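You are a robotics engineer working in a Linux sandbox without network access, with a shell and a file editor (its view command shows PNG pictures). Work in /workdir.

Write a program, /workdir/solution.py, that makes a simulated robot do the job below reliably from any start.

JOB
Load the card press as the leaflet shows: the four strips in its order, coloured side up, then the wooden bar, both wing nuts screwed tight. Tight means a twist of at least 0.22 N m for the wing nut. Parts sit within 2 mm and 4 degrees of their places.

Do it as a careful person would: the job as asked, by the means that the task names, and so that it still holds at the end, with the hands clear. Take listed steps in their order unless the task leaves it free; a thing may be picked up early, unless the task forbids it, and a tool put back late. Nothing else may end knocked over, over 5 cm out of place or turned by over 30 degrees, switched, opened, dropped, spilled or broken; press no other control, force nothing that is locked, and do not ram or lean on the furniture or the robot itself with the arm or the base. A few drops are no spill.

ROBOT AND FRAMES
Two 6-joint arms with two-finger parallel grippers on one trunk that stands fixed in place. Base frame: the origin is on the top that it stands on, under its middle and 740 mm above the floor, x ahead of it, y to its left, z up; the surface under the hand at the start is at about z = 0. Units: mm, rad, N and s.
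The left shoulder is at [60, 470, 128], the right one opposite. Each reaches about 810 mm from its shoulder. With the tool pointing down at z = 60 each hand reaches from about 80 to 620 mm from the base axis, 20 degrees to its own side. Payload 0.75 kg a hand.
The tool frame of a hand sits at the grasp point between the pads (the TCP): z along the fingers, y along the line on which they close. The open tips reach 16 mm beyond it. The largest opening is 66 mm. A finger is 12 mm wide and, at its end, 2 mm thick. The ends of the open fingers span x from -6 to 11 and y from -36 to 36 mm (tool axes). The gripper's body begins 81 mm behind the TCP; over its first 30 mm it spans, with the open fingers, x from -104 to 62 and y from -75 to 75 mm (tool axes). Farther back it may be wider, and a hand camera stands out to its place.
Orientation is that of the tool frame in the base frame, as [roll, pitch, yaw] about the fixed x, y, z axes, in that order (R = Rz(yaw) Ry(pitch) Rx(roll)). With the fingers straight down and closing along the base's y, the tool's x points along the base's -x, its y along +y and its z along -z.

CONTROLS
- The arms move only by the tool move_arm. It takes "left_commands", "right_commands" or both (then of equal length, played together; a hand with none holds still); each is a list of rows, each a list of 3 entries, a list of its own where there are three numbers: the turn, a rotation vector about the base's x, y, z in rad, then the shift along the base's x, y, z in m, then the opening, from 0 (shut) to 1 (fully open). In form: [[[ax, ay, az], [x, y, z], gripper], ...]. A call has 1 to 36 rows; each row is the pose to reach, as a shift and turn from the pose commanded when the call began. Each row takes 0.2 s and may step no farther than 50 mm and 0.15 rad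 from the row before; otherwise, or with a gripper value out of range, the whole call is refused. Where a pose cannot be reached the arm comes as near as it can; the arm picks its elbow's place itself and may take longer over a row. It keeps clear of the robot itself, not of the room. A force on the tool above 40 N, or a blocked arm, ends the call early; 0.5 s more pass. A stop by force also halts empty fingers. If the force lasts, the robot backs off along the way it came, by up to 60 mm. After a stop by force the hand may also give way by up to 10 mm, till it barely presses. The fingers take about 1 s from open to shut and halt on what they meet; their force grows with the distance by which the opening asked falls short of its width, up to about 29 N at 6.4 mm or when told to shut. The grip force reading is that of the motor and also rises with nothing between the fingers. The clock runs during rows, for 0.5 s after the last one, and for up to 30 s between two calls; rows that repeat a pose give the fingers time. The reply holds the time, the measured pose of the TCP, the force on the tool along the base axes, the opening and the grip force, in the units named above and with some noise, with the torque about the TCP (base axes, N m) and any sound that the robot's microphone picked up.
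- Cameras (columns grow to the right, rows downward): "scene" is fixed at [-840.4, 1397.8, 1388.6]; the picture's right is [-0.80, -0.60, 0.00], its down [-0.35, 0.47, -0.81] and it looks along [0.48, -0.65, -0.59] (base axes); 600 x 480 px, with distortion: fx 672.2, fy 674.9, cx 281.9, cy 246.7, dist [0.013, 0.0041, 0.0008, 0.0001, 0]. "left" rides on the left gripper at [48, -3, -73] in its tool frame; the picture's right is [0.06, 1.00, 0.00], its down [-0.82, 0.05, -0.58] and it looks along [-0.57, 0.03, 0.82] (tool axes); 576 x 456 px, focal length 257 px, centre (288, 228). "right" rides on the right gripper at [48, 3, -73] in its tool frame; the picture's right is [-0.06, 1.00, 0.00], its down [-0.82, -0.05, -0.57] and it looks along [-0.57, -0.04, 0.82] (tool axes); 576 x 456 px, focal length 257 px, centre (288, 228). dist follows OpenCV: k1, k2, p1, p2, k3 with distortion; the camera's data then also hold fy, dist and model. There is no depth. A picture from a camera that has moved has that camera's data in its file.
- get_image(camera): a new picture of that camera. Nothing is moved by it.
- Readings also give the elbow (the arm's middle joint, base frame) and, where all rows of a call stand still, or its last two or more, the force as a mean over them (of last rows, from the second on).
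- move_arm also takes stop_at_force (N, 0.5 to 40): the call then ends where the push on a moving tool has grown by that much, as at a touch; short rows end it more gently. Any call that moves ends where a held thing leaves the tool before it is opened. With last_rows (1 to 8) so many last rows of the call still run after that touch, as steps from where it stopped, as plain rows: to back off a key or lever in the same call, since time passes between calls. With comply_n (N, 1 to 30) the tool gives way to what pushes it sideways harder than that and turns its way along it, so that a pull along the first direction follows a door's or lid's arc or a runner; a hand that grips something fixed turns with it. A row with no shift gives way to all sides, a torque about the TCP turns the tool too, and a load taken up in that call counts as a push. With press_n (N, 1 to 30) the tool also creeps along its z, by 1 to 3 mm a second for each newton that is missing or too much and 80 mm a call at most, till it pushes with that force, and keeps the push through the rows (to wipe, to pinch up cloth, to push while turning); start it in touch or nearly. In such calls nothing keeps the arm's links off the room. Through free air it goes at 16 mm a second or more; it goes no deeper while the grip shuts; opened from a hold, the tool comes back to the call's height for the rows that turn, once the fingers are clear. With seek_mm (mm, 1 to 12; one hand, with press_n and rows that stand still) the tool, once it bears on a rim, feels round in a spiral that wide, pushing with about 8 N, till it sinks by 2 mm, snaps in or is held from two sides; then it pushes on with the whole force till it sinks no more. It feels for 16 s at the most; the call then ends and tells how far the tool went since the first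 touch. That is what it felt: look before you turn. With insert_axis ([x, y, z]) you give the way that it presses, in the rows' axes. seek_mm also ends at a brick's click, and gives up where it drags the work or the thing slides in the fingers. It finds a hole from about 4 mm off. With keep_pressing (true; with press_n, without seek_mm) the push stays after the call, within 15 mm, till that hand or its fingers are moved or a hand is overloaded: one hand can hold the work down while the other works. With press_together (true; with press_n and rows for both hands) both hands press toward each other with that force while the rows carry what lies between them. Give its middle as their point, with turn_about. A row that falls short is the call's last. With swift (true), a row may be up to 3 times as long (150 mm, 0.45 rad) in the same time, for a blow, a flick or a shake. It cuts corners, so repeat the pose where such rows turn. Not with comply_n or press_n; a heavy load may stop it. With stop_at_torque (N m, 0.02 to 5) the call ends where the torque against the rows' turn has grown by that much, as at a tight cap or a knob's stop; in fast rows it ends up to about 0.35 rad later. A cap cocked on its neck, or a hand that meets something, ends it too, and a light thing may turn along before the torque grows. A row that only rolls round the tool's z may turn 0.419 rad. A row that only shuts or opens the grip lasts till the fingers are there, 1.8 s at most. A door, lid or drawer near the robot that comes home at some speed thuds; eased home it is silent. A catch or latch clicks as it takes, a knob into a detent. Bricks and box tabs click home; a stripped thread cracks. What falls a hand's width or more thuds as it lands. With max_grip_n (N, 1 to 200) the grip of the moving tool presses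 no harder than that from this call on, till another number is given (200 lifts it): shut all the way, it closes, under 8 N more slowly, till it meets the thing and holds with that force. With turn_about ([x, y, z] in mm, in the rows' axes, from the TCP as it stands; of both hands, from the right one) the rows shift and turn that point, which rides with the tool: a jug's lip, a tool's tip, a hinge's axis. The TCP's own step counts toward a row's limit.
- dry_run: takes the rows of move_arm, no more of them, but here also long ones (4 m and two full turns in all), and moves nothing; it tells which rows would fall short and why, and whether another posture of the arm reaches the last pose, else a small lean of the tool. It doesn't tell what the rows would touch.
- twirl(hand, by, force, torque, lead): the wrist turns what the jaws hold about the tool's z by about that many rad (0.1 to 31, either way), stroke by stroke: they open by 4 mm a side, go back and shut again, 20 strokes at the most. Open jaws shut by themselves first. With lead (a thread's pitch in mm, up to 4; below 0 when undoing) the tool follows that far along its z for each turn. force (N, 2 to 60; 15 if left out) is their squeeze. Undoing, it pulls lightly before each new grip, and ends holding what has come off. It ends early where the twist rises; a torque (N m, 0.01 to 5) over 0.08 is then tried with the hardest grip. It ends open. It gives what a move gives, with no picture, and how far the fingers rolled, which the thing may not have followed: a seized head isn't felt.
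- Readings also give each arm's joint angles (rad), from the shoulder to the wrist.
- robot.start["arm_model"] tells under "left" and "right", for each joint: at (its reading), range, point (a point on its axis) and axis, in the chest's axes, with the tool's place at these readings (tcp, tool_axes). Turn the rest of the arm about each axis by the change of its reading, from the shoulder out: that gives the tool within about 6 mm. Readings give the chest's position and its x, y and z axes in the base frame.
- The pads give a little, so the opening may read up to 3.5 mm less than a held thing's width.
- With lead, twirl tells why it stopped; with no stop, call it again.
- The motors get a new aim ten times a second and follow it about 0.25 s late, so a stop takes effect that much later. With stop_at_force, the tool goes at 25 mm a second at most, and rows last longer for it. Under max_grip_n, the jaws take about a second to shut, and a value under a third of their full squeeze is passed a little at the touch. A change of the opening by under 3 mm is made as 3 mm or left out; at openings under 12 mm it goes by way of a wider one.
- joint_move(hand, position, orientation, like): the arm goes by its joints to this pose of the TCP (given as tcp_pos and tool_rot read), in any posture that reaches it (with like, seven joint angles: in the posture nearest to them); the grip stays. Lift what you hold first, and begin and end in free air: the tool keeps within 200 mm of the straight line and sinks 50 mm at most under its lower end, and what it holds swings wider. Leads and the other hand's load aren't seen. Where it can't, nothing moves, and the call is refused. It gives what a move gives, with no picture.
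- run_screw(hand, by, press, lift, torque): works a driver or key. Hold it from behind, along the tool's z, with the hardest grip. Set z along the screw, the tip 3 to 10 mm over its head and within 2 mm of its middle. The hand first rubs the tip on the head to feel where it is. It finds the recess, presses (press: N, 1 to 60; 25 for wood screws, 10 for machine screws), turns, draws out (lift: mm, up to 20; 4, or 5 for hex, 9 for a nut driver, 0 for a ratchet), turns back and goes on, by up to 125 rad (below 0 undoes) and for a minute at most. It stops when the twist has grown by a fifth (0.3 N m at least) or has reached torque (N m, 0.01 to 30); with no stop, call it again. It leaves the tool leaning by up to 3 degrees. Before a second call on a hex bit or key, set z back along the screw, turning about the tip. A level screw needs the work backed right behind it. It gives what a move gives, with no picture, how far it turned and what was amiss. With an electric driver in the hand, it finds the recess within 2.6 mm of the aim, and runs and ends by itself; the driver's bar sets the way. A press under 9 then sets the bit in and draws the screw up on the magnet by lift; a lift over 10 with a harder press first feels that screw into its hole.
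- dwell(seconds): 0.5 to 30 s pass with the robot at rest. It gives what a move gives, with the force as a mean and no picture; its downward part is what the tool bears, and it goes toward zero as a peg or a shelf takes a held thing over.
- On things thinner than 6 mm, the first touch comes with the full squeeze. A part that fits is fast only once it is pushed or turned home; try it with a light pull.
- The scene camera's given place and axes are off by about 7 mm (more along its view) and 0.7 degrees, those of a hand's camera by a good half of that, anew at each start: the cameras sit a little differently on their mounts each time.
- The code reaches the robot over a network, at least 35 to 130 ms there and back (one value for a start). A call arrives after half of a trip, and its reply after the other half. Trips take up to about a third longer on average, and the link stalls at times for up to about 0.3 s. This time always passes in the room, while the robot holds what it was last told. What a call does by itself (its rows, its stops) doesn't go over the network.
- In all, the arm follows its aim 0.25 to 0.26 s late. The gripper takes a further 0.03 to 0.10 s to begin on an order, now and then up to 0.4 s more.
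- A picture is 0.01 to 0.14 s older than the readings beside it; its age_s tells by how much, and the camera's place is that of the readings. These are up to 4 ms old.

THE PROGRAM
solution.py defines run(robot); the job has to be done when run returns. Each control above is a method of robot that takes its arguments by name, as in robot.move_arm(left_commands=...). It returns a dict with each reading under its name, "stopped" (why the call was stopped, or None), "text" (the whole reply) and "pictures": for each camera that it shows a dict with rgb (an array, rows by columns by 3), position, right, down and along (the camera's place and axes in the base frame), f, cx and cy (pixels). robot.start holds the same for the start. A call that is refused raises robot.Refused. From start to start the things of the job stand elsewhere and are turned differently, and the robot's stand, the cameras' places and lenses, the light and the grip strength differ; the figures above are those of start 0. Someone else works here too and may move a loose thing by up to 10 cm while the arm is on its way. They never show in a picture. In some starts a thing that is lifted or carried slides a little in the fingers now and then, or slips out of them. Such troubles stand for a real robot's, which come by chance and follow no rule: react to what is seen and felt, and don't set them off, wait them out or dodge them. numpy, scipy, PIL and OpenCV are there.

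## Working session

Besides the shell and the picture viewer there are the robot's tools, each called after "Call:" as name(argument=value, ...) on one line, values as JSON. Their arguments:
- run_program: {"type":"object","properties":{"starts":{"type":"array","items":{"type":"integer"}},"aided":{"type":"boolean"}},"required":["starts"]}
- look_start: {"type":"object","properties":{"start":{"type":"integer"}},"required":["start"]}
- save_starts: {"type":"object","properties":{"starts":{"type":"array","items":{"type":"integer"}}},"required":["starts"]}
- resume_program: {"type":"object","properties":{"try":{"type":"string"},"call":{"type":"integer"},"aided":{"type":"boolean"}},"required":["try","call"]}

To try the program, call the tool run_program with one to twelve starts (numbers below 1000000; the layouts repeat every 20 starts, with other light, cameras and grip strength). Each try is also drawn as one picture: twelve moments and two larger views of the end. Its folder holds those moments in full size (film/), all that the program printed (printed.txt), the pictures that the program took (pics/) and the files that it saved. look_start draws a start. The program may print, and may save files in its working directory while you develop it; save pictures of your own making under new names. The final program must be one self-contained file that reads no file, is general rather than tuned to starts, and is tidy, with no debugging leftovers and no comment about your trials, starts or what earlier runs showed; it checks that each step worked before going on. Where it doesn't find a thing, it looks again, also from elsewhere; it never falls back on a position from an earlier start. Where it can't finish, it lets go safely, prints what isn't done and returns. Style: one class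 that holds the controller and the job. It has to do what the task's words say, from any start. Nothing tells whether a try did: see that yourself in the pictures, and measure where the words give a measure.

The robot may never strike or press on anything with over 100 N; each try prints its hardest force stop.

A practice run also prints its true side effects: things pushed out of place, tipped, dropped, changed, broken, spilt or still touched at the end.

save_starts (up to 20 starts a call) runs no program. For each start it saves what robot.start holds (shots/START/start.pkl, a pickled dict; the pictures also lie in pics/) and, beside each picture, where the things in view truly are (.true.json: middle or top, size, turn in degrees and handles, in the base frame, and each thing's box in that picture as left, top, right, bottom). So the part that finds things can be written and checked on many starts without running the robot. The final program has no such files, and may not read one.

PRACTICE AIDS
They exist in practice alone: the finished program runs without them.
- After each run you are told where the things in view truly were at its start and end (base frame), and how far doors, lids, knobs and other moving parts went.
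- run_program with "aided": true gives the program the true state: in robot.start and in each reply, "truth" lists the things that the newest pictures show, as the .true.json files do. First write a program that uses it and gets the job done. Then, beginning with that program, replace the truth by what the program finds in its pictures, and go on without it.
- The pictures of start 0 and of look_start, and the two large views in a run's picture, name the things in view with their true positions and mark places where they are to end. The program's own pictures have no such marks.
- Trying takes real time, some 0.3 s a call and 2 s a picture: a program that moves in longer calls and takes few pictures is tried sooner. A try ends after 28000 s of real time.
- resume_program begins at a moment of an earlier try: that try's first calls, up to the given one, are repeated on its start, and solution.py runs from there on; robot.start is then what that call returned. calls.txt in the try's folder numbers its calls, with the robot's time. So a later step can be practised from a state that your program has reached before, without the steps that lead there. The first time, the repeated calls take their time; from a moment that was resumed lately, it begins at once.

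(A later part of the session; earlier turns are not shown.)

View /workdir/v/m.png

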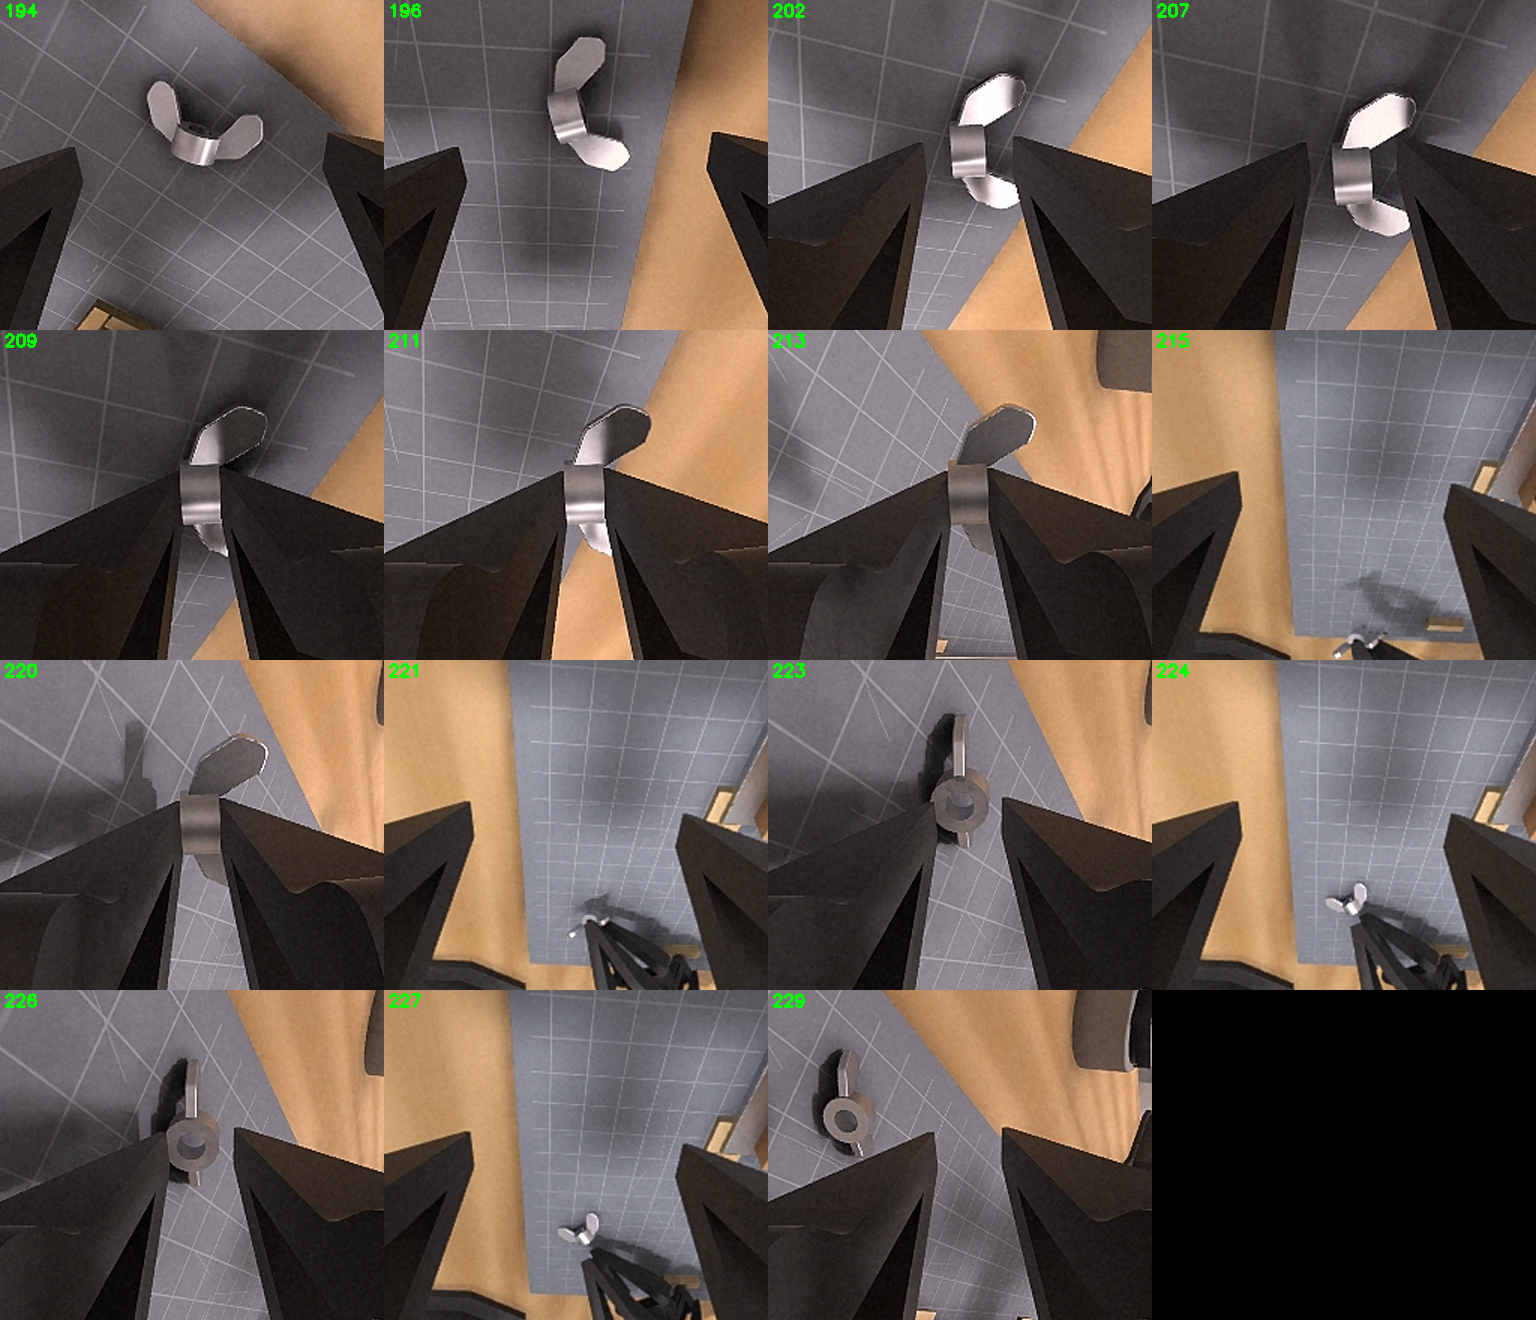

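```bash
cd /workdir; ls; ls runs; wc -l src/*.py; cat build.sh; cat dev.py
```

```text
__pycache__
build.sh
dev.py
fit0.pkl
g0.py
g1.py
g2.py
g3.py
g4.py
g5.py
g6.py
g7.py
job.py
k0.py
k1.py
k2.py
k3.py
mkviews.py
mont.py
mont2.py
mont3.py
old
pics
plot.py
runs
shots
solution.py
src
start0
tab.py
v
viz.py
002_start1
003_start12
004_start12
005_start12
005_start17
005_start3
006_start12
007_start12
008_start12
009_start12
010_start12
011_start12
012_start12
  191 src/a_math.py
  134 src/b_grid.py
   23 src/c_press.py
   74 src/d_edges.py
  106 src/e_slab.py
  122 src/f_nut.py
   17 src/l_const.py
  240 src/m_ctrl.py
  136 src/n_slab.py
   60 src/o_nut.py
 1103 total
#!/bin/sh
cd /workdir; cat src/[a-z]_*.py > job.py
"""development wrapper: logging, saved state for resuming"""
import sys,pickle,copy,time,os,glob
import numpy as np,cv2
import job
from job import *
np.set_printoptions(suppress=True,linewidth=200,precision=2)
class Rec:
    def __init__(s,robot,n=0): s._r=robot; s.n=n; s.start=robot.start; s.Refused=robot.Refused; s.last=robot.start; s.truth=robot.start.get('truth'); s.log=[]
    def __getattr__(s,name):
        f=getattr(s._r,name)
        def g(**kw):
            r=f(**kw); s.n+=1; s.last=r
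            if name=='get_image': s.truth=r.get('truth')
            s.log.append((s.n,name,kw,{k:v for k,v in r.items() if k!='pictures'}))
            return r
        return g
class Dev(CardPressJob):
    def __init__(s,robot,resume=None):
        s.f=open('dev.txt','w',buffering=1); s.views=[]
        if resume:
            d=pickle.load(open(resume,'rb')); s.robot=Rec(robot,d.pop('n')); s.__dict__.update(d)
        else:
            super().__init__(Rec(robot))
    def say(s,*a):
        print('[%d]'%s.robot.n,*[np.round(x,2) if isinstance(x,(np.ndarray,float)) else x for x in a],file=s.f)
    def mark(s,name=''):
        d={k:v for k,v in s.__dict__.items() if k not in('robot','f','views')}; d['n']=s.robot.n
        pickle.dump(d,open('state_%d.pkl'%s.robot.n,'wb')); s.say('mark',name)
    def look(s,arm):
        n=len(arm.fixes); v=super().look(arm); v.n=s.robot.n; v.arm=arm.name; v.truth=s.robot.truth; s.views.append(v)
        if len(arm.fixes)==n: s.say('no fix')
        return v
    def dump(s):
        pickle.dump(s.views,open('views.pkl','wb')); pickle.dump(s.robot.log,open('log.pkl','wb'))
    def show(s,arm,T,tag=''):
        m=offset(T,s.pose(arm)); s.say(tag,'miss',m[3:].round(1),np.degrees(m[:3]).round(1),'F',arm.force,'open',arm.opening,s.robot.last.get(arm.name+'_gripper_force'),s.robot.last.get('stopped') or '')
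    def held_slab(s,arm,part,grip,*a):
        g=super().held_slab(arm,part,grip,*a); s.say(part.colour,'holes',carry(part.pose,[[0,-80,-part.size[2]/2],[0,80,-part.size[2]/2]]).round(1).ravel(),'slip',np.degrees(offset(grip,g)[:3]).round(1),offset(grip,g)[3:].round(1),'F',arm.force,arm.opening); return g
    def check_slab(s,arm,part):
        r=super().check_slab(arm,part); s.say(part.colour,'check',r,fmt(part.pose)); return r
    def settle(s,arm,pose,*a,**k):
        n=s.robot.n; m=super().settle(arm,pose,*a,**k); s.say('  settle',s.robot.n-n,m[3:].round(1),np.degrees(m[:3]).round(1)); return m
    def act(s,c,**k):
        r=super().act(c,**k)
        if r['stopped']: s.say('STOPPED',r['stopped'])
        return r
def fmt(T): return str(T[:3,3].round(1))+str(np.degrees(offset(np.eye(4),T)[:3]).round(1))
```

```bash
cd /workdir; cat src/a_math.py src/l_const.py src/m_ctrl.py
```

```text
"""Loads the card press: four strips in the leaflet's order, the bar, two wing nuts.

All work is done in the press's frame (origin under its middle, y along it, z up from the
table). Each arm calibrates itself on the printed grid of the board. Units: mm, rad, N, s.
"""
from types import SimpleNamespace

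import cv2
import numpy as np
from scipy import ndimage
from scipy.spatial.transform import Rotation

X, Y, Z = np.eye(3)
JOINTS = [0, 1, 3, 4, 5, 6]

BOARD_TOP = 8.0
BOARD_X, BOARD_Y = (-170.0, 130.0), (-350.0, 350.0)
GRID = 20.0
BLOCK_TOP = 36.0
STUD_Y, STUD_TOP, STUD_RADIUS = 80.0, 77.0, 4.0
STRIP = np.array([50.0, 190.0, 3.0])
BAR = np.array([42.0, 200.0, 18.0])
HOLE_RADIUS = 4.5
BLOCK = np.array([46.0, 216.0, 20.0])
BOSS_RADIUS, BOSS_HEIGHT = 8.0, 9.0
WING = [(7.8, 1.8), (16, 5.2), (20.3, 13.5), (20, 15), (18.3, 19), (16, 19.8), (12.2, 18.3), (7, 9)]
NUT_MIDDLE = np.array([0, 0, 10.0])
# Ways in which a nut comes to rest: the bore's tilt and the roll about it, in degrees.
NUT_ATTITUDES = [(0, 0), (90, 0), (90, 20), (90, -20), (106, 25), (106, -25), (122, 0), (136, 0)]
FINGER_TIP = 16.0
FINGER = np.array([[6, 0, 16], [-6, 0, 16], [6, 2, 16], [-22, 6, -58], [22, 34, -50], [-22, 60, -58]], float)
FULL_OPENING = 66.0
# The outer corners of the gripper: its rail, its camera, its motor and the wrist.
HAND = np.array([(x, side * y, z) for side in (-1, 1) for x, y, z in (
    (12, 75, -81), (-12, 75, -81), (0, 75, -105), (62, 22, -75), (-104, 30, -105), (-100, 30, -150),
    (0, 25, -45), (0, 40, -200))], float)


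# ---------------------------------------------------------------- frames

def turn(vector):
    return cv2.Rodrigues(np.asarray(vector, float))[0]


def frame(rotation=np.eye(3), place=(0, 0, 0)):
    pose = np.eye(4)
    pose[:3, :3], pose[:3, 3] = rotation, place
    return pose


def squared(matrix):
    """The rotation nearest to a rounded matrix."""
    left, _, right = np.linalg.svd(matrix)
    return left @ right


def inverse(pose):
    return frame(pose[:3, :3].T, -pose[:3, :3].T @ pose[:3, 3])


def carry(pose, points):
    return np.asarray(points, float) @ pose[:3, :3].T + pose[:3, 3]


def offset(start, end):
    """Turn and shift from one pose to another, along the outer axes."""
    spin = Rotation.from_matrix(end[:3, :3] @ start[:3, :3].T).as_rotvec()
    return np.r_[spin, end[:3, 3] - start[:3, 3]]


def nudged(pose, step):
    return frame(turn(step[:3]) @ pose[:3, :3], pose[:3, 3] + step[3:])


def shifted(pose, shift):
    return frame(pose[:3, :3], pose[:3, 3] + shift)


def downward(place, yaw, lean=0.0):
    """Fingers down, the camera on the side opposite to yaw; lean tips the hand off that side."""
    return frame(turn(yaw * Z) @ np.diag([-1.0, 1, -1]) @ turn(lean * Y), place)


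def spread(angle, length):
    return np.diag([np.radians(angle) ** 2] * 3 + [length ** 2] * 3)


def unit(vectors):
    return vectors / np.maximum(np.linalg.norm(vectors, axis=-1, keepdims=True), 1e-12)


def wrapped(angle):
    return (angle + np.pi) % (2 * np.pi) - np.pi


# ---------------------------------------------------------------- arm kinematics

def chain(arm, joints):
    """The tool's pose as the robot reads it, with each joint's axis and a point on it."""
    link, axes, points = np.eye(4), [], []
    for axis, point, angle in zip(arm.axes, arm.points, joints - arm.zero):
        axes.append(link[:3, :3] @ axis)
        points.append(carry(link, point))
        rotation = turn(axis * angle)
        link = link @ frame(rotation, point - rotation @ point)
    return link @ arm.tool, np.array(axes), np.array(points)


def jacobian(place, axes, points):
    return np.r_[axes.T, np.cross(axes, place - points).T]


def solve_joints(arm, pose, joints):
    """Joint angles near the given ones for a read pose, and the distance that is left."""
    scale = np.array([200.0] * 3 + [1.0] * 3)
    for _ in range(40):
        tool, axes, points = chain(arm, joints)
        miss = offset(tool, pose) * scale
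        if np.abs(miss).max() < 0.01:
            break
        slope = jacobian(tool[:3, 3], axes, points) * scale[:, None]
        step = np.linalg.solve(slope.T @ slope + 25 * np.eye(6), slope.T @ miss)
        joints = joints + step / max(1.0, np.abs(step).max() / 0.5)
    return joints, np.linalg.norm(miss)


def read_joints(arm, reply):
    """Joint angles from the rounded readings, refined by the tool's pose."""
    joints = np.array(reply[arm.name + "_joint angles"])[JOINTS]
    pose = frame(Rotation.from_euler("xyz", reply[arm.name + "_tool_rot"]).as_matrix(),
                 reply[arm.name + "_tcp_pos"])
    tool, axes, points = chain(arm, joints)
    scale = np.array([1500.0] * 3 + [10.0] * 3)
    slope = jacobian(tool[:3, 3], axes, points) * scale[:, None]
    return joints + np.linalg.solve(slope.T @ slope + 1500.0 ** 2 * np.eye(6),
                                    slope.T @ (offset(tool, pose) * scale))


def footing(arm):
    """From the arm's read frame to the press's. arm.errors holds, three numbers each, the
    foot's turn and shift, then six joint offsets, then the camera's turn and shift."""
    rotation = turn(arm.errors[:3])
    return frame(rotation, arm.points[0] - rotation @ arm.points[0] + arm.errors[3:6])


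def true_tool(arm, joints):
    return footing(arm) @ chain(arm, joints + arm.errors[6:12])[0]


def true_mount(arm):
    return nudged(arm.mount, arm.errors[12:])


def true_camera(arm, joints):
    """The camera's pose in the press's frame, and how it depends on the arm's errors."""
    foot = footing(arm)
    tool, axes, points = chain(arm, joints + arm.errors[6:12])
    tool = foot @ tool
    camera = tool @ true_mount(arm)
    place = camera[:3, 3]
    slope = np.zeros((6, 18))
    slope[:, :3] = jacobian(place, np.eye(3), carry(foot, arm.points[0]))
    slope[3:, 3:6] = np.eye(3)
    slope[:, 6:12] = jacobian(place, axes @ foot[:3, :3].T, carry(foot, points))
    slope[:3, 12:15] = slope[3:, 15:] = tool[:3, :3]
    return camera, slope


def calibrate(arm):
    """Fits the arm's errors to all the camera poses that were measured on the grid."""
    prior = np.diag(1 / np.r_[0.004, 0.004, 0.03, 100, 100, 2, [0.03] * 6, [0.008] * 3, [3] * 3] ** 2)
    for _ in range(3):
        normal, pull = prior.copy(), prior @ (arm.guess - arm.errors)
        for joints, seen, weight in arm.fixes:
            camera, slope = true_camera(arm, joints)
            miss = offset(camera, seen)
            weight = weight / (1 + miss @ weight @ miss / 30)
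            normal += slope.T @ weight @ slope
            pull += slope.T @ weight @ miss
        arm.errors = arm.errors + np.linalg.solve(normal, pull)
    arm.doubt = np.linalg.inv(normal)


def weight_sag(arm, joints):
    """How far the joints come to rest off their aims, on average."""
    tool, axes, points = chain(arm, joints)
    levers = np.array([(points[2] - points[1]) / 300, (points[4] - points[2]) / 300, tool[:3, 2]])
    upper, fore, hand = (axes @ np.cross(Z, levers).T).T
    return np.array([0, 20 * upper[1] + 3 * fore[1] + 10 * hand[1], -13 * fore[2], 15 * hand[3],
                     9 * hand[4] + 27, 0]) / 1000


DITHER = np.array([9, 20, -16, 5, 6, 10]) / 1000
TRAVEL = 130.0
GRIP_ASIDE = 40.0
BOSS_GRIP = 0.5
TIPPING = np.radians(54)
THREADING_OFFSETS = [(0, 0, 0), (0, 0, 0), (0, 0.8, 0), (0, -0.8, 0), (0, 0, 0.8), (0, 0, -0.8),
                     (0.008, 0, 0), (-0.008, 0, 0)]
# Places to look from, for the left arm and mirrored for the right: x, y, z, yaw, lean.
SURVEY = [(-40, 110, 160, -0.4, 0.1), (-20, 100, 150, -1.1, 0.0), (0, 110, 140, -1.7, -0.2),
          (-30, 260, 140, -2.1, 0.4), (-70, 200, 140, 1.4, 0.2)]
OVERVIEWS = [(-130, 60, 220, 0.0, 0.3), (-70, 250, 230, 0.0, 0.4), (30, 230, 190, -1.57, 0.25)]


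class Trouble(Exception):
    """A step did not work."""


class CardPressJob:
    """The controller of both arms, and the job."""

    def __init__(self, robot):
        self.robot = robot
        self.left, self.right = self.arms = [self.make_arm("left", 1), self.make_arm("right", -1)]
        self.press = np.eye(4)
        self.stack_top = BLOCK_TOP

    def make_arm(self, name, side):
        start = self.robot.start
        model, picture = start["arm_model"][name], start["pictures"][name]
        chest = frame(squared(np.array(start["chest axes"]).T), np.round(start["chest position"]))
        arm = SimpleNamespace(
            name=name, side=side, zero=np.array(model["at"])[JOINTS],
            limits=np.array(model["range"])[JOINTS],
            axes=unit(np.array(model["axis"])[JOINTS]) @ chest[:3, :3].T,
            points=carry(chest, np.array(model["point"])[JOINTS]),
            tool=chest @ frame(squared(np.array(model["tool_axes"]).T), model["tcp"]),
            errors=np.zeros(18), guess=np.zeros(18), fixes=[], doubt=None,
            opening=start[name + "_opening"], grip=1.0, trim=np.zeros(6), parked=False, overviews=[])
        arm.joints = read_joints(arm, start)
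        arm.mount = inverse(chain(arm, arm.joints)[0]) @ self.read_camera(picture)
        arm.aim = arm.joints - weight_sag(arm, arm.joints)
        return arm

    # ------------------------------------------------------------ moving

    def act(self, control, **arguments):
        reply = getattr(self.robot, control)(**arguments)
        for arm in self.arms:
            arm.joints, arm.opening = read_joints(arm, reply), reply[arm.name + "_opening"]
            arm.force = np.array(reply[arm.name + "_wrist_force"])
            arm.torque = np.array(reply[arm.name + "_ft_torque"])
        return reply

    def pose(self, arm):
        return true_tool(arm, arm.joints)

    def sag(self, arm, joints):
        return weight_sag(arm, joints) + arm.trim

    def posture(self, arm, pose, near=None):
        """The joint readings at which the tool truly has this pose, or None if out of reach."""
        read = inverse(footing(arm)) @ pose
        if near is None:
            reach = read[:3, 3] - 200 * read[:3, 2] - arm.points[0]
            bearing, yaw = np.arctan2(reach[1], reach[0]), np.arctan2(-read[0, 1], read[1, 1])
            near = np.array([-arm.side * bearing, 0.2, 1.5, 0, 1.4, arm.side * wrapped(yaw - bearing)])
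        joints, miss = solve_joints(arm, read, near + arm.errors[6:12])
        joints = joints - arm.errors[6:12]
        free = (joints > arm.limits[:, 0] + 0.06) & (joints < arm.limits[:, 1] - 0.06)
        return joints if miss < 0.5 and free.all() and joints[2] > 0.5 and joints[4] > 0.25 else None

    def play(self, arm, aims, grips=None, **options):
        """Sends a list of joint aims as rows. Returns why it was stopped, or None."""
        grips = [arm.grip] * len(aims) if grips is None else grips
        arm.parked = False
        for first in range(0, len(aims), 36):
            start, part = chain(arm, arm.aim)[0], slice(first, first + 36)
            steps = [offset(start, chain(arm, aim)[0]) for aim in aims[part]]
            rows = [[step[:3].tolist(), (step[3:] / 1000).tolist(), float(grip)]
                    for step, grip in zip(steps, grips[part])]
            stopped = self.act("move_arm", **{arm.name + "_commands": rows}, **options)["stopped"]
            arm.aim, arm.grip = aims[part][-1], grips[part][-1]
            if stopped or "press_n" in options:
                arm.aim = arm.joints - self.sag(arm, arm.joints)
            if stopped:
                return stopped
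        return None

    def between(self, arm, start, end, stride):
        """Joint aims from one to another, no farther apart than a row may step."""
        count = 1
        while True:
            aims = [start + (end - start) * k / count for k in range(count + 1)]
            tools = [chain(arm, aim)[0] for aim in aims]
            steps = np.array([offset(a, b) for a, b in zip(tools, tools[1:])])
            excess = max(np.linalg.norm(steps[:, :3], axis=1).max() / 0.14,
                         np.linalg.norm(steps[:, 3:], axis=1).max() / stride)
            if excess <= 1:
                return aims[1:]
            count = int(np.ceil(count * excess))

    def reach(self, arm, pose, near=None):
        joints = self.posture(arm, pose, near)
        if joints is None:
            raise Trouble(f"the {arm.name} hand cannot reach {pose[:3, 3].round()}")
        return joints - self.sag(arm, joints)

    def go(self, arm, pose, stride=40.0):
        """Goes by the joints to a pose, through free air, and eases in."""
        aims = self.between(arm, arm.aim, self.reach(arm, pose), stride)
        before = aims[-2] if len(aims) > 1 else arm.aim
        return self.play(arm, aims[:-1] + [0.25 * before + 0.75 * aims[-1], aims[-1], aims[-1]])

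    def line(self, arm, pose, stride):
        """Joint aims that take the tool straight to a pose."""
        start = true_tool(arm, arm.aim + self.sag(arm, arm.aim))
        way = offset(start, pose)
        count = int(max(np.linalg.norm(way[3:]) / stride, np.linalg.norm(way[:3]) / 0.12)) + 1
        return [self.reach(arm, nudged(start, way * k / count), arm.aim) for k in range(1, count + 1)]

    def glide(self, arm, pose, stride=15.0, **options):
        aims = self.line(arm, pose, stride)
        return self.play(arm, aims + aims[-1:], **options)

    def shaken(self, aims, strength=1.0, fade=8):
        """The aims with a dither that breaks the joints' friction and dies away at the end."""
        aims = list(aims) + [aims[-1]] * fade
        sizes = np.minimum(1, np.arange(len(aims))[::-1] / max(fade, 1)) * strength
        return [aim + DITHER * size * (-1) ** k for k, (aim, size) in enumerate(zip(aims, sizes))]

    def settle(self, arm, pose, within=1.0, tries=4):
        """Brings the tool close to a nearby pose in free air. Returns the miss."""
        for _ in range(tries):
            self.play(arm, self.shaken(self.line(arm, pose, 10.0), fade=10))
            arm.trim = arm.trim + 0.7 * (arm.joints - arm.aim - self.sag(arm, arm.joints))
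            miss = offset(self.pose(arm), pose)
            if np.linalg.norm(miss[3:]) < within:
                break
        return miss

    def set_grip(self, arm, opening, force=None):
        options = {} if force is None else {"max_grip_n": force}
        grip = float(np.clip(opening / FULL_OPENING, 0, 1))
        self.play(arm, [arm.aim] * 3, [grip] * 3, **options)

    # ------------------------------------------------------------ looking

    @staticmethod
    def read_camera(picture):
        axes = np.array([picture["right"], picture["down"], picture["along"]]).T
        return frame(squared(axes), picture["position"])

    def snap(self, arm):
        """A picture from the hand, posed as the arm's calibration has it."""
        picture = self.robot.get_image(camera=arm.name)["pictures"][arm.name]
        joints = solve_joints(arm, self.read_camera(picture) @ inverse(arm.mount), arm.joints)[0]
        return SimpleNamespace(
            rgb=np.ascontiguousarray(picture["rgb"], np.uint8), focal=picture["f"], joints=joints,
            centre=np.array([picture["cx"], picture["cy"]]) - 0.5, pose=true_camera(arm, joints)[0],
            opening=arm.opening)

    def look(self, arm):
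        """A picture from the hand; the grid in it improves the arm's calibration."""
        view = self.snap(arm)
        pixels, directions = grid_marks(view)
        slope = true_camera(arm, view.joints)[1]
        doubt = slope @ arm.doubt @ slope.T + spread(0.1, 0.3)
        if len(pixels) > 200:
            start = view.pose
            if np.trace(doubt[:3, :3]) > np.radians(0.7) ** 2:
                start, doubt = rough_on_grid(view, pixels, directions), spread(0.7, 1.5)
            self.take_fix(arm, view, pixels, directions, start, doubt)
        view.tones = np.log(cv2.GaussianBlur(view.rgb.astype(np.float32), (0, 0), 0.6) + 40)
        return self.pose_view(arm, view)

    @staticmethod
    def pose_view(arm, view):
        view.pose, view.tool = true_camera(arm, view.joints)[0], true_tool(arm, view.joints)
        view.fingers = finger_mask(view)
        return view

    def take_fix(self, arm, view, pixels, directions, start, doubt):
        pose = fit_on_grid(view, pixels, directions, start, doubt)[0]
        pose, told, agrees = fit_on_grid(view, pixels, directions, pose, spread(0.5, 1.5))
        if agrees:
            weight = np.linalg.inv(np.linalg.inv(told + 1e-6 * np.eye(6)) + spread(0.03, 0.12))
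            arm.fixes.append((view.joints, pose, weight))
            calibrate(arm)
        return agrees

    def find_press(self, arm):
        """Ties the arm's frame to the press, looking from one place after another."""
        for x, y, z in ((290, 110, 220), (220, 60, 250), (350, 40, 240), (300, 200, 260), (260, -30, 250)):
            self.go(arm, downward([x, arm.side * y, z], 0))
            view = self.snap(arm)
            pixels, directions = grid_marks(view)
            if len(pixels) < 200:
                continue
            view.pose = rough_on_grid(view, pixels, directions)
            cell = press_cell(view)
            if cell is None:
                continue
            arm.errors[3:6] = arm.guess[3:6] = -cell
            if self.take_fix(arm, view, pixels, directions, shifted(view.pose, -cell), spread(0.7, 1.5)):
                return
            arm.errors[:] = arm.guess[:] = 0
        raise Trouble("the press was not found")

    def park(self, arm):
        if not arm.parked:
            self.rise(arm, TRAVEL)
            self.go(arm, footing(arm) @ downward(arm.points[0] * [1, 1, 0] + [220, 0, 230], 0))
            arm.parked = True

    def rise(self, arm, height):
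        """Takes the tool straight up to a height, or as far as the arm reaches."""
        pose = self.pose(arm)
        for lift in np.arange(height - pose[2, 3], 5, -10):
            if self.posture(arm, shifted(pose, lift * Z), arm.joints) is not None:
                self.glide(arm, shifted(pose, lift * Z), 25.0)
                return

    def take_turn(self, arm):
        """Clears the other arm out of the way."""
        self.park(self.left if arm is self.right else self.right)

    def overview(self, arm, spots):
        """Pictures from each of these places that the arm reaches."""
        for x, y, z, yaw, lean in spots:
            for closer in (0, 30, 60):
                pose = downward([x, arm.side * (y + closer), z - closer / 2], arm.side * yaw, lean)
                if self.posture(arm, pose) is not None:
                    self.go(arm, pose)
                    yield self.look(arm)
                    break

    def survey(self, arm):
        """Looks at the arm's half of the table from varied postures, which calibrates it."""
        self.take_turn(arm)
        self.find_press(arm)
        views = list(self.overview(arm, SURVEY + OVERVIEWS))
        if len(arm.fixes) < 5:
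            raise Trouble(f"the {arm.name} arm could not be calibrated")
        for view in views:
            self.pose_view(arm, view)
        arm.overviews = views[-len(OVERVIEWS):]
        return views[:3]

    def measure_press(self, views):
        flat = np.diag([1e-8, 1e-8, 1e-4, 1, 1, 0.01])
        block = frame(place=(BLOCK_TOP - BLOCK[2] / 2) * Z)
        pose, in_sight, met = fit_outline(views, slab_outline(BLOCK, False), block, flat, (4, 3, 2, 2))
        if met.sum() < 0.6 * in_sight.sum():
            raise Trouble("the press could not be measured")
        self.press = frame(turn(offset(block, pose)[2] * Z), pose[:3, 3] * [1, 1, 0])
```

```bash
cd /workdir; cat src/n_slab.py src/o_nut.py src/f_nut.py; cat solution.py
```

```text
    # ------------------------------------------------------------ strips and bar

    def locate_slab(self, part):
        """Finds a loose part anew, from one place after another."""
        arms = sorted(self.arms, key=lambda arm: 0 if part.pose is None else -arm.side * part.pose[1, 3])
        for arm in arms:
            self.take_turn(arm)
            self.rise(arm, TRAVEL)
            for view in self.overview(arm, OVERVIEWS[::-1] + SURVEY):
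                pose = spot_slab([view], part)
                if pose is not None:
                    return pose
        raise Trouble(f"{part.name} was not found")

    def seat(self, arm, part, bottom):
        """The part's pose on the studs at a height, its -y end on the arm's side."""
        return self.press @ frame(turn(np.pi * (arm.side > 0) * Z), (bottom + part.size[2] / 2) * Z)

    def plan_slab_grip(self, part):
        """An arm, the part's pose with the held end as its -y end, and the tool's pose on it."""
        flipped = part.pose @ frame(turn(np.pi * Z))
        depth = min(part.size[2] + 2.0, 12.0)
        plans = []
        for arm in self.arms:
            for pose in (part.pose, flipped):
                spot = carry(pose, [0, -GRIP_ASIDE, part.size[2] / 2 - depth])
                ground = BOARD_TOP if on_board(spot, 30) else 0.0
                raised = max(0.0, ground + 1.0 - spot[2])
                for lean in (-0.1, -0.2, -0.3, -0.4, -0.5):
                    hold = downward([0, -GRIP_ASIDE, part.size[2] / 2 - depth + raised], np.pi / 2, lean)
                    hold = hold @ frame(place=-FINGER_TIP * Z)
                    postures = [self.posture(arm, tool) for tool in (
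                        pose @ hold, shifted(pose @ hold, 80 * Z), self.seat(arm, part, STUD_TOP + 20) @ hold)]
                    if all(joints is not None for joints in postures):
                        cost = (sum(10 * max(0, 0.95 - joints[2]) for joints in postures) - 3 * lean
                                + 0.3 * abs(postures[0][5]) - arm.side * pose[1, 3] / 100)
                        plans.append((cost, arm, pose, hold))
        if not plans:
            raise Trouble(f"{part.name} is out of reach")
        return min(plans, key=lambda plan: plan[0])[1:]

    def pick_slab(self, part):
        """Grips a part by its long edges, near one hole, and lifts it."""
        arm, pose, hold = self.plan_slab_grip(part)
        self.take_turn(arm)
        self.rise(arm, TRAVEL)
        if arm.opening < FULL_OPENING - 2:
            self.set_grip(arm, FULL_OPENING)
        self.go(arm, shifted(pose @ hold, 80 * Z))
        views = [self.look(arm)]
        pose, share = fit_slab(views, part, pose, spread(3, 5))
        if share < 0.65:
            part.pose = spot_slab(views, part)
            raise Trouble(f"{part.name} is not where it was seen")
        self.settle(arm, shifted(pose @ hold, 25 * Z), 2.0, 2)
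        views.append(self.look(arm))
        part.pose, share = fit_slab(views, part, pose, spread(2, 3))
        if share < 0.65:
            raise Trouble(f"{part.name} has moved")
        self.settle(arm, part.pose @ hold, 1.3, 3)
        self.set_grip(arm, 0, part.squeeze)
        grip = inverse(self.pose(arm)) @ part.pose
        if abs(arm.opening - part.size[0]) > 4.5:
            self.let_go(arm)
            raise Trouble(f"{part.name} was missed")
        self.rise(arm, STUD_TOP + 35)
        return arm, grip

    def let_go(self, arm):
        self.set_grip(arm, min(arm.opening + 12, FULL_OPENING), 200)
        self.rise(arm, TRAVEL)

    def held_slab(self, arm, part, grip, open_holes=True):
        """The part's pose in the tool's frame as the camera sees it now."""
        view = self.look(arm)
        if abs(arm.opening - part.size[0]) < 4.5:
            for pivot, slide in ((0, 0), (0.08, 0), (-0.08, 0), (0, 6), (0, -6), (0.18, 0), (-0.18, 0),
                                 (0.3, 0), (-0.3, 0)):
                tips = frame(place=(FINGER_TIP - 3) * Z)
                guess = view.tool @ tips @ frame(turn(pivot * Y), slide * X) @ inverse(tips) @ grip
                pose, share = fit_slab([view], part, guess, spread(3, 3), open_holes)
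                if share > 0.7:
                    part.pose = pose
                    return inverse(view.tool) @ pose
        raise Trouble(f"{part.name} slipped out of the fingers")

    def on_studs(self, part, below):
        """Whether both holes are round their studs, with the underside lower than a height."""
        holes = carry(inverse(self.press) @ part.pose,
                      [[0, -STUD_Y, -part.size[2] / 2], [0, STUD_Y, -part.size[2] / 2]])
        misses = np.hypot(holes[:, 0], np.abs(holes[:, 1]) - STUD_Y)
        return misses.max() < 2.5 and holes[:, 2].max() < below

    def thread_slab(self, arm, part, grip):
        """Lowers a held part over both studs and lets go of it just above the stack."""
        def holding(bottom, aside=(0, 0, 0)):
            spin, x, y = aside
            return self.seat(arm, part, bottom) @ frame(turn(spin * Z), [x, y, 0]) @ inverse(grip)

        grip = self.held_slab(arm, part, grip)
        self.go(arm, holding(STUD_TOP + 18), 25.0)
        for aside in THREADING_OFFSETS:
            grip = self.held_slab(arm, part, grip)
            self.settle(arm, holding(STUD_TOP + 4, aside), 0.8, 3)
            self.play(arm, self.shaken(self.line(arm, holding(STUD_TOP - 10, aside), 0.7), fade=4))
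            grip = self.held_slab(arm, part, grip)
            if self.on_studs(part, STUD_TOP - 4):
                break
            self.glide(arm, shifted(self.pose(arm), (STUD_TOP + 22 - part.pose[2, 3]) * Z), 5.0)
        else:
            raise Trouble(f"{part.name} would not go over the studs")
        for _ in range(3):
            self.play(arm, self.shaken(self.line(arm, holding(self.stack_top + 2.5), 2.0), fade=6))
            grip = self.held_slab(arm, part, grip)
            if self.on_studs(part, self.stack_top + 7):
                break
        self.set_grip(arm, part.size[0] + 12, 200)

    def check_slab(self, arm, part):
        """Whether the part lies on the stack."""
        expected = self.seat(arm, part, self.stack_top)
        self.glide(arm, shifted(self.pose(arm), 35 * Z))
        part.pose, share = fit_slab([self.look(arm)], part, expected, spread(1, 2), False)
        return share > 0.6 and self.on_studs(part, self.stack_top + 2.5)

    def load_slab(self, part):
        arm, grip = self.pick_slab(part)
        self.thread_slab(arm, part, grip)
        if not self.check_slab(arm, part):
            raise Trouble(f"{part.name} does not lie on the stack")
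        self.stack_top += part.size[2]

    def first_sight(self, part):
        pose = spot_slab(self.left.overviews + self.right.overviews, part)
        return self.locate_slab(part) if pose is None else pose

    # ------------------------------------------------------------ wing nuts

    def headroom(self, pose):
        """How far the gripper's body stays from the press, the pole and the arms' feet."""
        points = carry(pose, HAND)
        outside = np.abs(carry(inverse(self.press), points)) - [50, 125, STUD_TOP + 22]
        gaps = [np.linalg.norm(np.maximum(outside, 0), axis=1)]
        for arm in self.arms:
            read = carry(inverse(footing(arm)), points)
            gaps.append(np.hypot(*(read - arm.points[0])[:, :2].T) - 60)
            gaps.append(np.hypot(*read[:, :2].T) - 50)
        return np.min(gaps)

    def awkwardness(self, arm, poses):
        """A cost of going to all these poses; infinite where one is out of reach."""
        cost = 0.0
        for pose in poses:
            joints = self.posture(arm, pose)
            if joints is None:
                return np.inf
            cost += (8 * max(0, 0.95 - joints[2]) + 4 * max(0, 0.7 - joints[4]) + 0.1 * joints[5] ** 2
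                     + max(0, 45 - self.headroom(pose)) ** 2 / 200)
        return cost

    def bearing(self, arm, spot):
        way = spot - carry(footing(arm), arm.points[0])
        return np.arctan2(way[1], way[0])

    def inspect_nut(self, arm, spot):
        """The score and pose of a nut near a spot, from two near pictures."""
        self.take_turn(arm)
        self.rise(arm, TRAVEL)
        views, place = [], np.r_[spot[:2], 62]
        for lean, aside in ((0.4, -0.5), (-0.1, 0.5)):
            poses = [downward(place, self.bearing(arm, spot) + aside + swing, lean + back)
                     for back in (0, -0.3) for swing in (0, -0.8, 0.8, -1.6, 1.6)]
            pose = min(poses, key=lambda pose: self.awkwardness(arm, [pose]) + 0.1 * np.abs(
                offset(poses[0], pose)).sum())
            if not views:
                self.go(arm, shifted(pose, (TRAVEL - 62) * Z))
            self.go(arm, pose)
            views.append(self.look(arm))
        return fit_nut(views, spot)

    def boss_grips(self, nut):
        """The two tool poses that take a lying nut by the faces of its boss, from above."""
        up = np.sign(nut[2, 1]) * nut[:3, 1]
        tips = carry(nut, BOSS_HEIGHT / 2 * Z) + BOSS_GRIP * up
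        return [frame(np.c_[np.cross(side * nut[:3, 2], -up), side * nut[:3, 2], -up], tips + FINGER_TIP * up)
                for side in (1, -1)]

    def standing_pose(self, spot, heading, side):
        """The tool's pose when the held nut's base meets the board with its far edge, at a spot."""
        ahead = np.array([np.cos(heading), np.sin(heading), 0])
        along = ahead * np.sin(TIPPING) - Z * np.cos(TIPPING)
        bore = ahead * np.cos(TIPPING) + Z * np.sin(TIPPING)
        edge = np.r_[spot[:2], BOARD_TOP] + BOSS_RADIUS * ahead
        place = edge + BOSS_HEIGHT / 2 * bore - (BOSS_RADIUS + BOSS_GRIP + FINGER_TIP) * along
        return frame(np.c_[np.cross(side * bore, along), side * bore, along], place)


def nut_solids():
    """The corners of a wing nut's boss and wings: x along the span, z up the bore from the base."""
    ring = BOSS_RADIUS * np.exp(2j * np.pi * np.arange(20) / 20)
    boss = np.array([[spot.real, spot.imag, z] for spot in ring for z in (0, BOSS_HEIGHT)])
    wing = np.array([[x, y, z] for x, z in WING for y in (-1.5, 1.5)])
    return [boss, wing, wing * [-1, 1, 1]]


def ground_under(points):
    return BOARD_TOP * on_board(points)


def resting_nut(spot, yaw, tilt, roll):
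    """A nut with its middle over a spot, its bore tipped toward yaw, let down till it touches."""
    rotation = turn((yaw + np.pi / 2) * Z) @ turn(tilt * X) @ turn(roll * Z)
    place = np.r_[spot[:2], 0] - rotation @ NUT_MIDDLE
    corners = carry(frame(rotation, place), np.concatenate(nut_solids()))
    return frame(rotation, place + (ground_under(corners) - corners[:, 2]).max() * Z)


def nut_silhouette(view, pose, solids, spacing):
    """Points on a nut's silhouette, their pixels and the silhouette's outward normals there."""
    hulls, pieces = [], []
    for solid in solids:
        corners = carry(pose, solid)
        pixels = project(view, corners)
        order = cv2.convexHull(pixels.astype(np.float32), returnPoints=False)[:, 0]
        corners, pixels = corners[order], pixels[order]
        sides = np.roll(pixels, -1, 0) - pixels
        normals = unit(sides[:, ::-1] * [1, -1])
        ends = np.r_[0, np.cumsum(np.linalg.norm(sides, axis=1))]
        marks = np.arange(spacing / 2, ends[-1], spacing)
        side = np.searchsorted(ends, marks) - 1
        share = ((marks - ends[side]) / np.diff(ends)[side])[:, None]
        hulls.append((normals, (normals * pixels).sum(1)))
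        pieces.append(np.c_[corners[side] + share * (np.roll(corners, -1, 0) - corners)[side],
                            pixels[side] + share * sides[side], normals[side]])
    for own, piece in enumerate(pieces):
        free = [(piece[:, 3:5] @ normals.T - limits).max(1) > 0
                for other, (normals, limits) in enumerate(hulls) if other != own]
        pieces[own] = piece[np.all(free, 0)]
    rim = np.concatenate(pieces)
    return rim[:, :3], rim[:, 3:5], rim[:, 5:]


def edge_maps(view, slack):
    """For twelve directions, how clear an edge with that normal is near each pixel."""
    tones = cv2.GaussianBlur(np.log(cv2.medianBlur(view.rgb, 3).astype(np.float32) + 30), (0, 0), 0.9)
    gx, gy = (cv2.Sobel(tones, -1, *order, scale=1 / 8) for order in ((1, 0), (0, 1)))
    xx, xy, yy = (gx * gx).sum(2), (gx * gy).sum(2), (gy * gy).sum(2)
    size, normal = np.sqrt(xx + yy), np.arctan2(2 * xy, xx - yy)
    clarity = size ** 2 / (size ** 2 + 0.06 ** 2) * (view.fingers == 0)
    kernel = cv2.getStructuringElement(cv2.MORPH_ELLIPSE, (2 * slack + 1, 2 * slack + 1))
    maps = [clarity * np.exp(2.5 * (np.cos(normal - angle) - 1)) for angle in np.arange(12) * np.pi / 6]
    return np.array([cv2.dilate(layer.astype(np.float32), kernel) for layer in maps])


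def edge_support(maps, pixels, normals):
    """The mean clarity of the edges under a silhouette; pixels may have leading axes."""
    layers = np.round(np.arctan2(normals[:, 1], normals[:, 0]) / np.pi * 12).astype(int) % 12
    spots = np.clip(np.round(pixels).astype(int), 0, np.array(maps.shape[:0:-1]) - 1)
    return maps[layers, spots[..., 1], spots[..., 0]].mean(-1)


def nut_guesses(views, spot, radius, count):
    """The likeliest resting poses of a nut near a spot, with their scores."""
    solids = nut_solids()
    shifts = np.mgrid[-radius:radius + 0.1:1.5, -radius:radius + 0.1:1.5, 0:1].reshape(3, -1).T
    middle = np.r_[spot[:2], BOARD_TOP + 6]
    scales = [view.focal / np.linalg.norm(middle - view.pose[:3, 3]) for view in views]
    maps = [edge_maps(view, int(scale > 1.1)) for view, scale in zip(views, scales)]
    moves = [(project(view, middle + shifts) - project(view, middle))[:, None] for view in views]
    guesses = []
    for tilt, roll in NUT_ATTITUDES:
        for yaw in np.radians(np.arange(0, 360 if tilt else 180, 10)):
            pose = resting_nut(spot, yaw, np.radians(tilt), np.radians(roll))
            scores = 0
            for view, layers, move, scale in zip(views, maps, moves, scales):
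                _, pixels, normals = nut_silhouette(view, pose, solids, 2 * scale)
                scores = scores + edge_support(layers, pixels + move, normals) / len(views)
            guesses.append((scores.max(), shifted(pose, shifts[scores.argmax()])))
    return sorted(guesses, key=lambda guess: -guess[0])[:count]


def refine_nut(views, maps, start, resting=True):
    """Draws a nut's silhouettes onto the pictures' edges. Returns a score and the pose."""
    solids, pose, prior = nut_solids(), start @ frame(place=NUT_MIDDLE), np.linalg.inv(spread(8, 2))
    start, solids = pose, [solid - NUT_MIDDLE for solid in solids]
    for reach in (4, 4, 3, 3, 2, 2, 1.5):
        normal, pull, scores = prior.copy(), -prior @ offset(start, pose), []
        steps = np.arange(-reach, reach + 0.1, 0.5)
        for view, layers in zip(views, maps):
            points, pixels, normals = nut_silhouette(view, pose, solids, 2.0)
            scores.append(edge_support(layers, pixels, normals))
            track = pixels[:, None] + steps[:, None] * normals[:, None]
            across = normals[:, None]
            change = np.linalg.norm(sample(view.tones, track + across) - sample(view.tones, track - across), axis=2)
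            likely = change / (change + 0.3) * np.exp(-0.5 * (steps / reach / 1.5) ** 2)
            miss, peak = steps[likely.argmax(1)], likely.max(1)
            weights = peak ** 2 / (1 + (2 * miss / reach) ** 2) * (sample(view.fingers, pixels) == 0)
            slope = np.stack([((project(view, points + 0.1 * axis) - pixels) * normals).sum(1) / 0.1
                              for axis in np.eye(3)], 1)
            slope = np.c_[np.cross(points - pose[:3, 3], slope), slope]
            normal += slope.T @ (slope * weights[:, None])
            pull += slope.T @ (weights * miss)
        if resting:
            corners = carry(pose, np.concatenate(solids))
            gaps = corners[:, 2] - ground_under(corners)
            slope = np.r_[np.cross(corners[gaps.argmin()] - pose[:3, 3], Z), Z]
            normal += 30 * np.outer(slope, slope)
            pull -= 30 * slope * gaps.min()
        pose = nudged(pose, np.linalg.solve(normal, pull))
    return np.mean(scores), pose @ frame(place=-NUT_MIDDLE)


def fit_nut(views, spot, radius=7.5):
    """The score and pose of the nut that near pictures show at about a spot."""
    maps = [edge_maps(view, 0) for view in views]
    return max((refine_nut(views, maps, pose) for _, pose in nut_guesses(views, spot, radius, 12)),
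               key=lambda fit: fit[0])

import sys; sys.path.insert(0,'/workdir')
from dev import *
from viz import nutfmt
def run(robot):
    j=Dev(robot,'/workdir/runs/010_start12/state_191.pkl')
    try:
        L,a=j.left,j.right
        tr=lambda:j.say([(t['centre'],t['yaw'],t['tilt'],t['foot_top_z']) for t in j.robot.truth if t['name']=='wing nut'])
        sc,N=j.inspect_nut(a,np.array([-141,-136,16.])); j.say(sc,nutfmt(N)); tr()
        plans=[]
        for side,G in zip((1,-1),j.boss_grips(N)):
            for h in np.radians(np.arange(-180,180,15)):
                S=j.standing_pose(np.array([-110,-220,0]),h,side)
                plans.append((j.awkwardness(a,[G,S]),side,h,G,S))
        plans.sort(key=lambda p:p[0])
        for p in plans[:6]: j.say(p[0],p[1],np.degrees(p[2]),j.posture(a,p[3]),j.posture(a,p[4]))
        _,side,h,G,S=plans[0]
        back=lambda T,d:T@frame(place=-d*Z)
        j.go(a,back(G,45)); j.set_grip(a,22); j.settle(a,back(G,14),1.0,3); j.look(a)
        j.settle(a,G,0.8,4); j.look(a); tr(); j.mark()
        j.set_grip(a,0,15); j.show(a,G,'grip'); j.look(a); tr()
        j.rise(a,90); j.look(a); tr()
        j.go(a,shifted(S,50*Z)); j.look(a); tr(); j.mark()
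        j.go(L,downward([-140,-20,130],-np.pi/2,-0.3)); j.look(L); tr()
        j.settle(a,shifted(S,8*Z),1,2); j.settle(a,S,1,2); j.show(a,S,'down'); j.look(a); j.look(L); tr(); j.mark()
        j.set_grip(a,17,200); j.show(a,S,'open'); j.look(a); j.look(L); tr()
        ahead=np.array([np.cos(h),np.sin(h),0])
        j.glide(a,shifted(S,-22*ahead+3*Z),2); j.look(a); j.look(L); tr()
        j.rise(a,90); j.look(a); tr(); j.park(L); j.mark()
    finally: j.dump()
```

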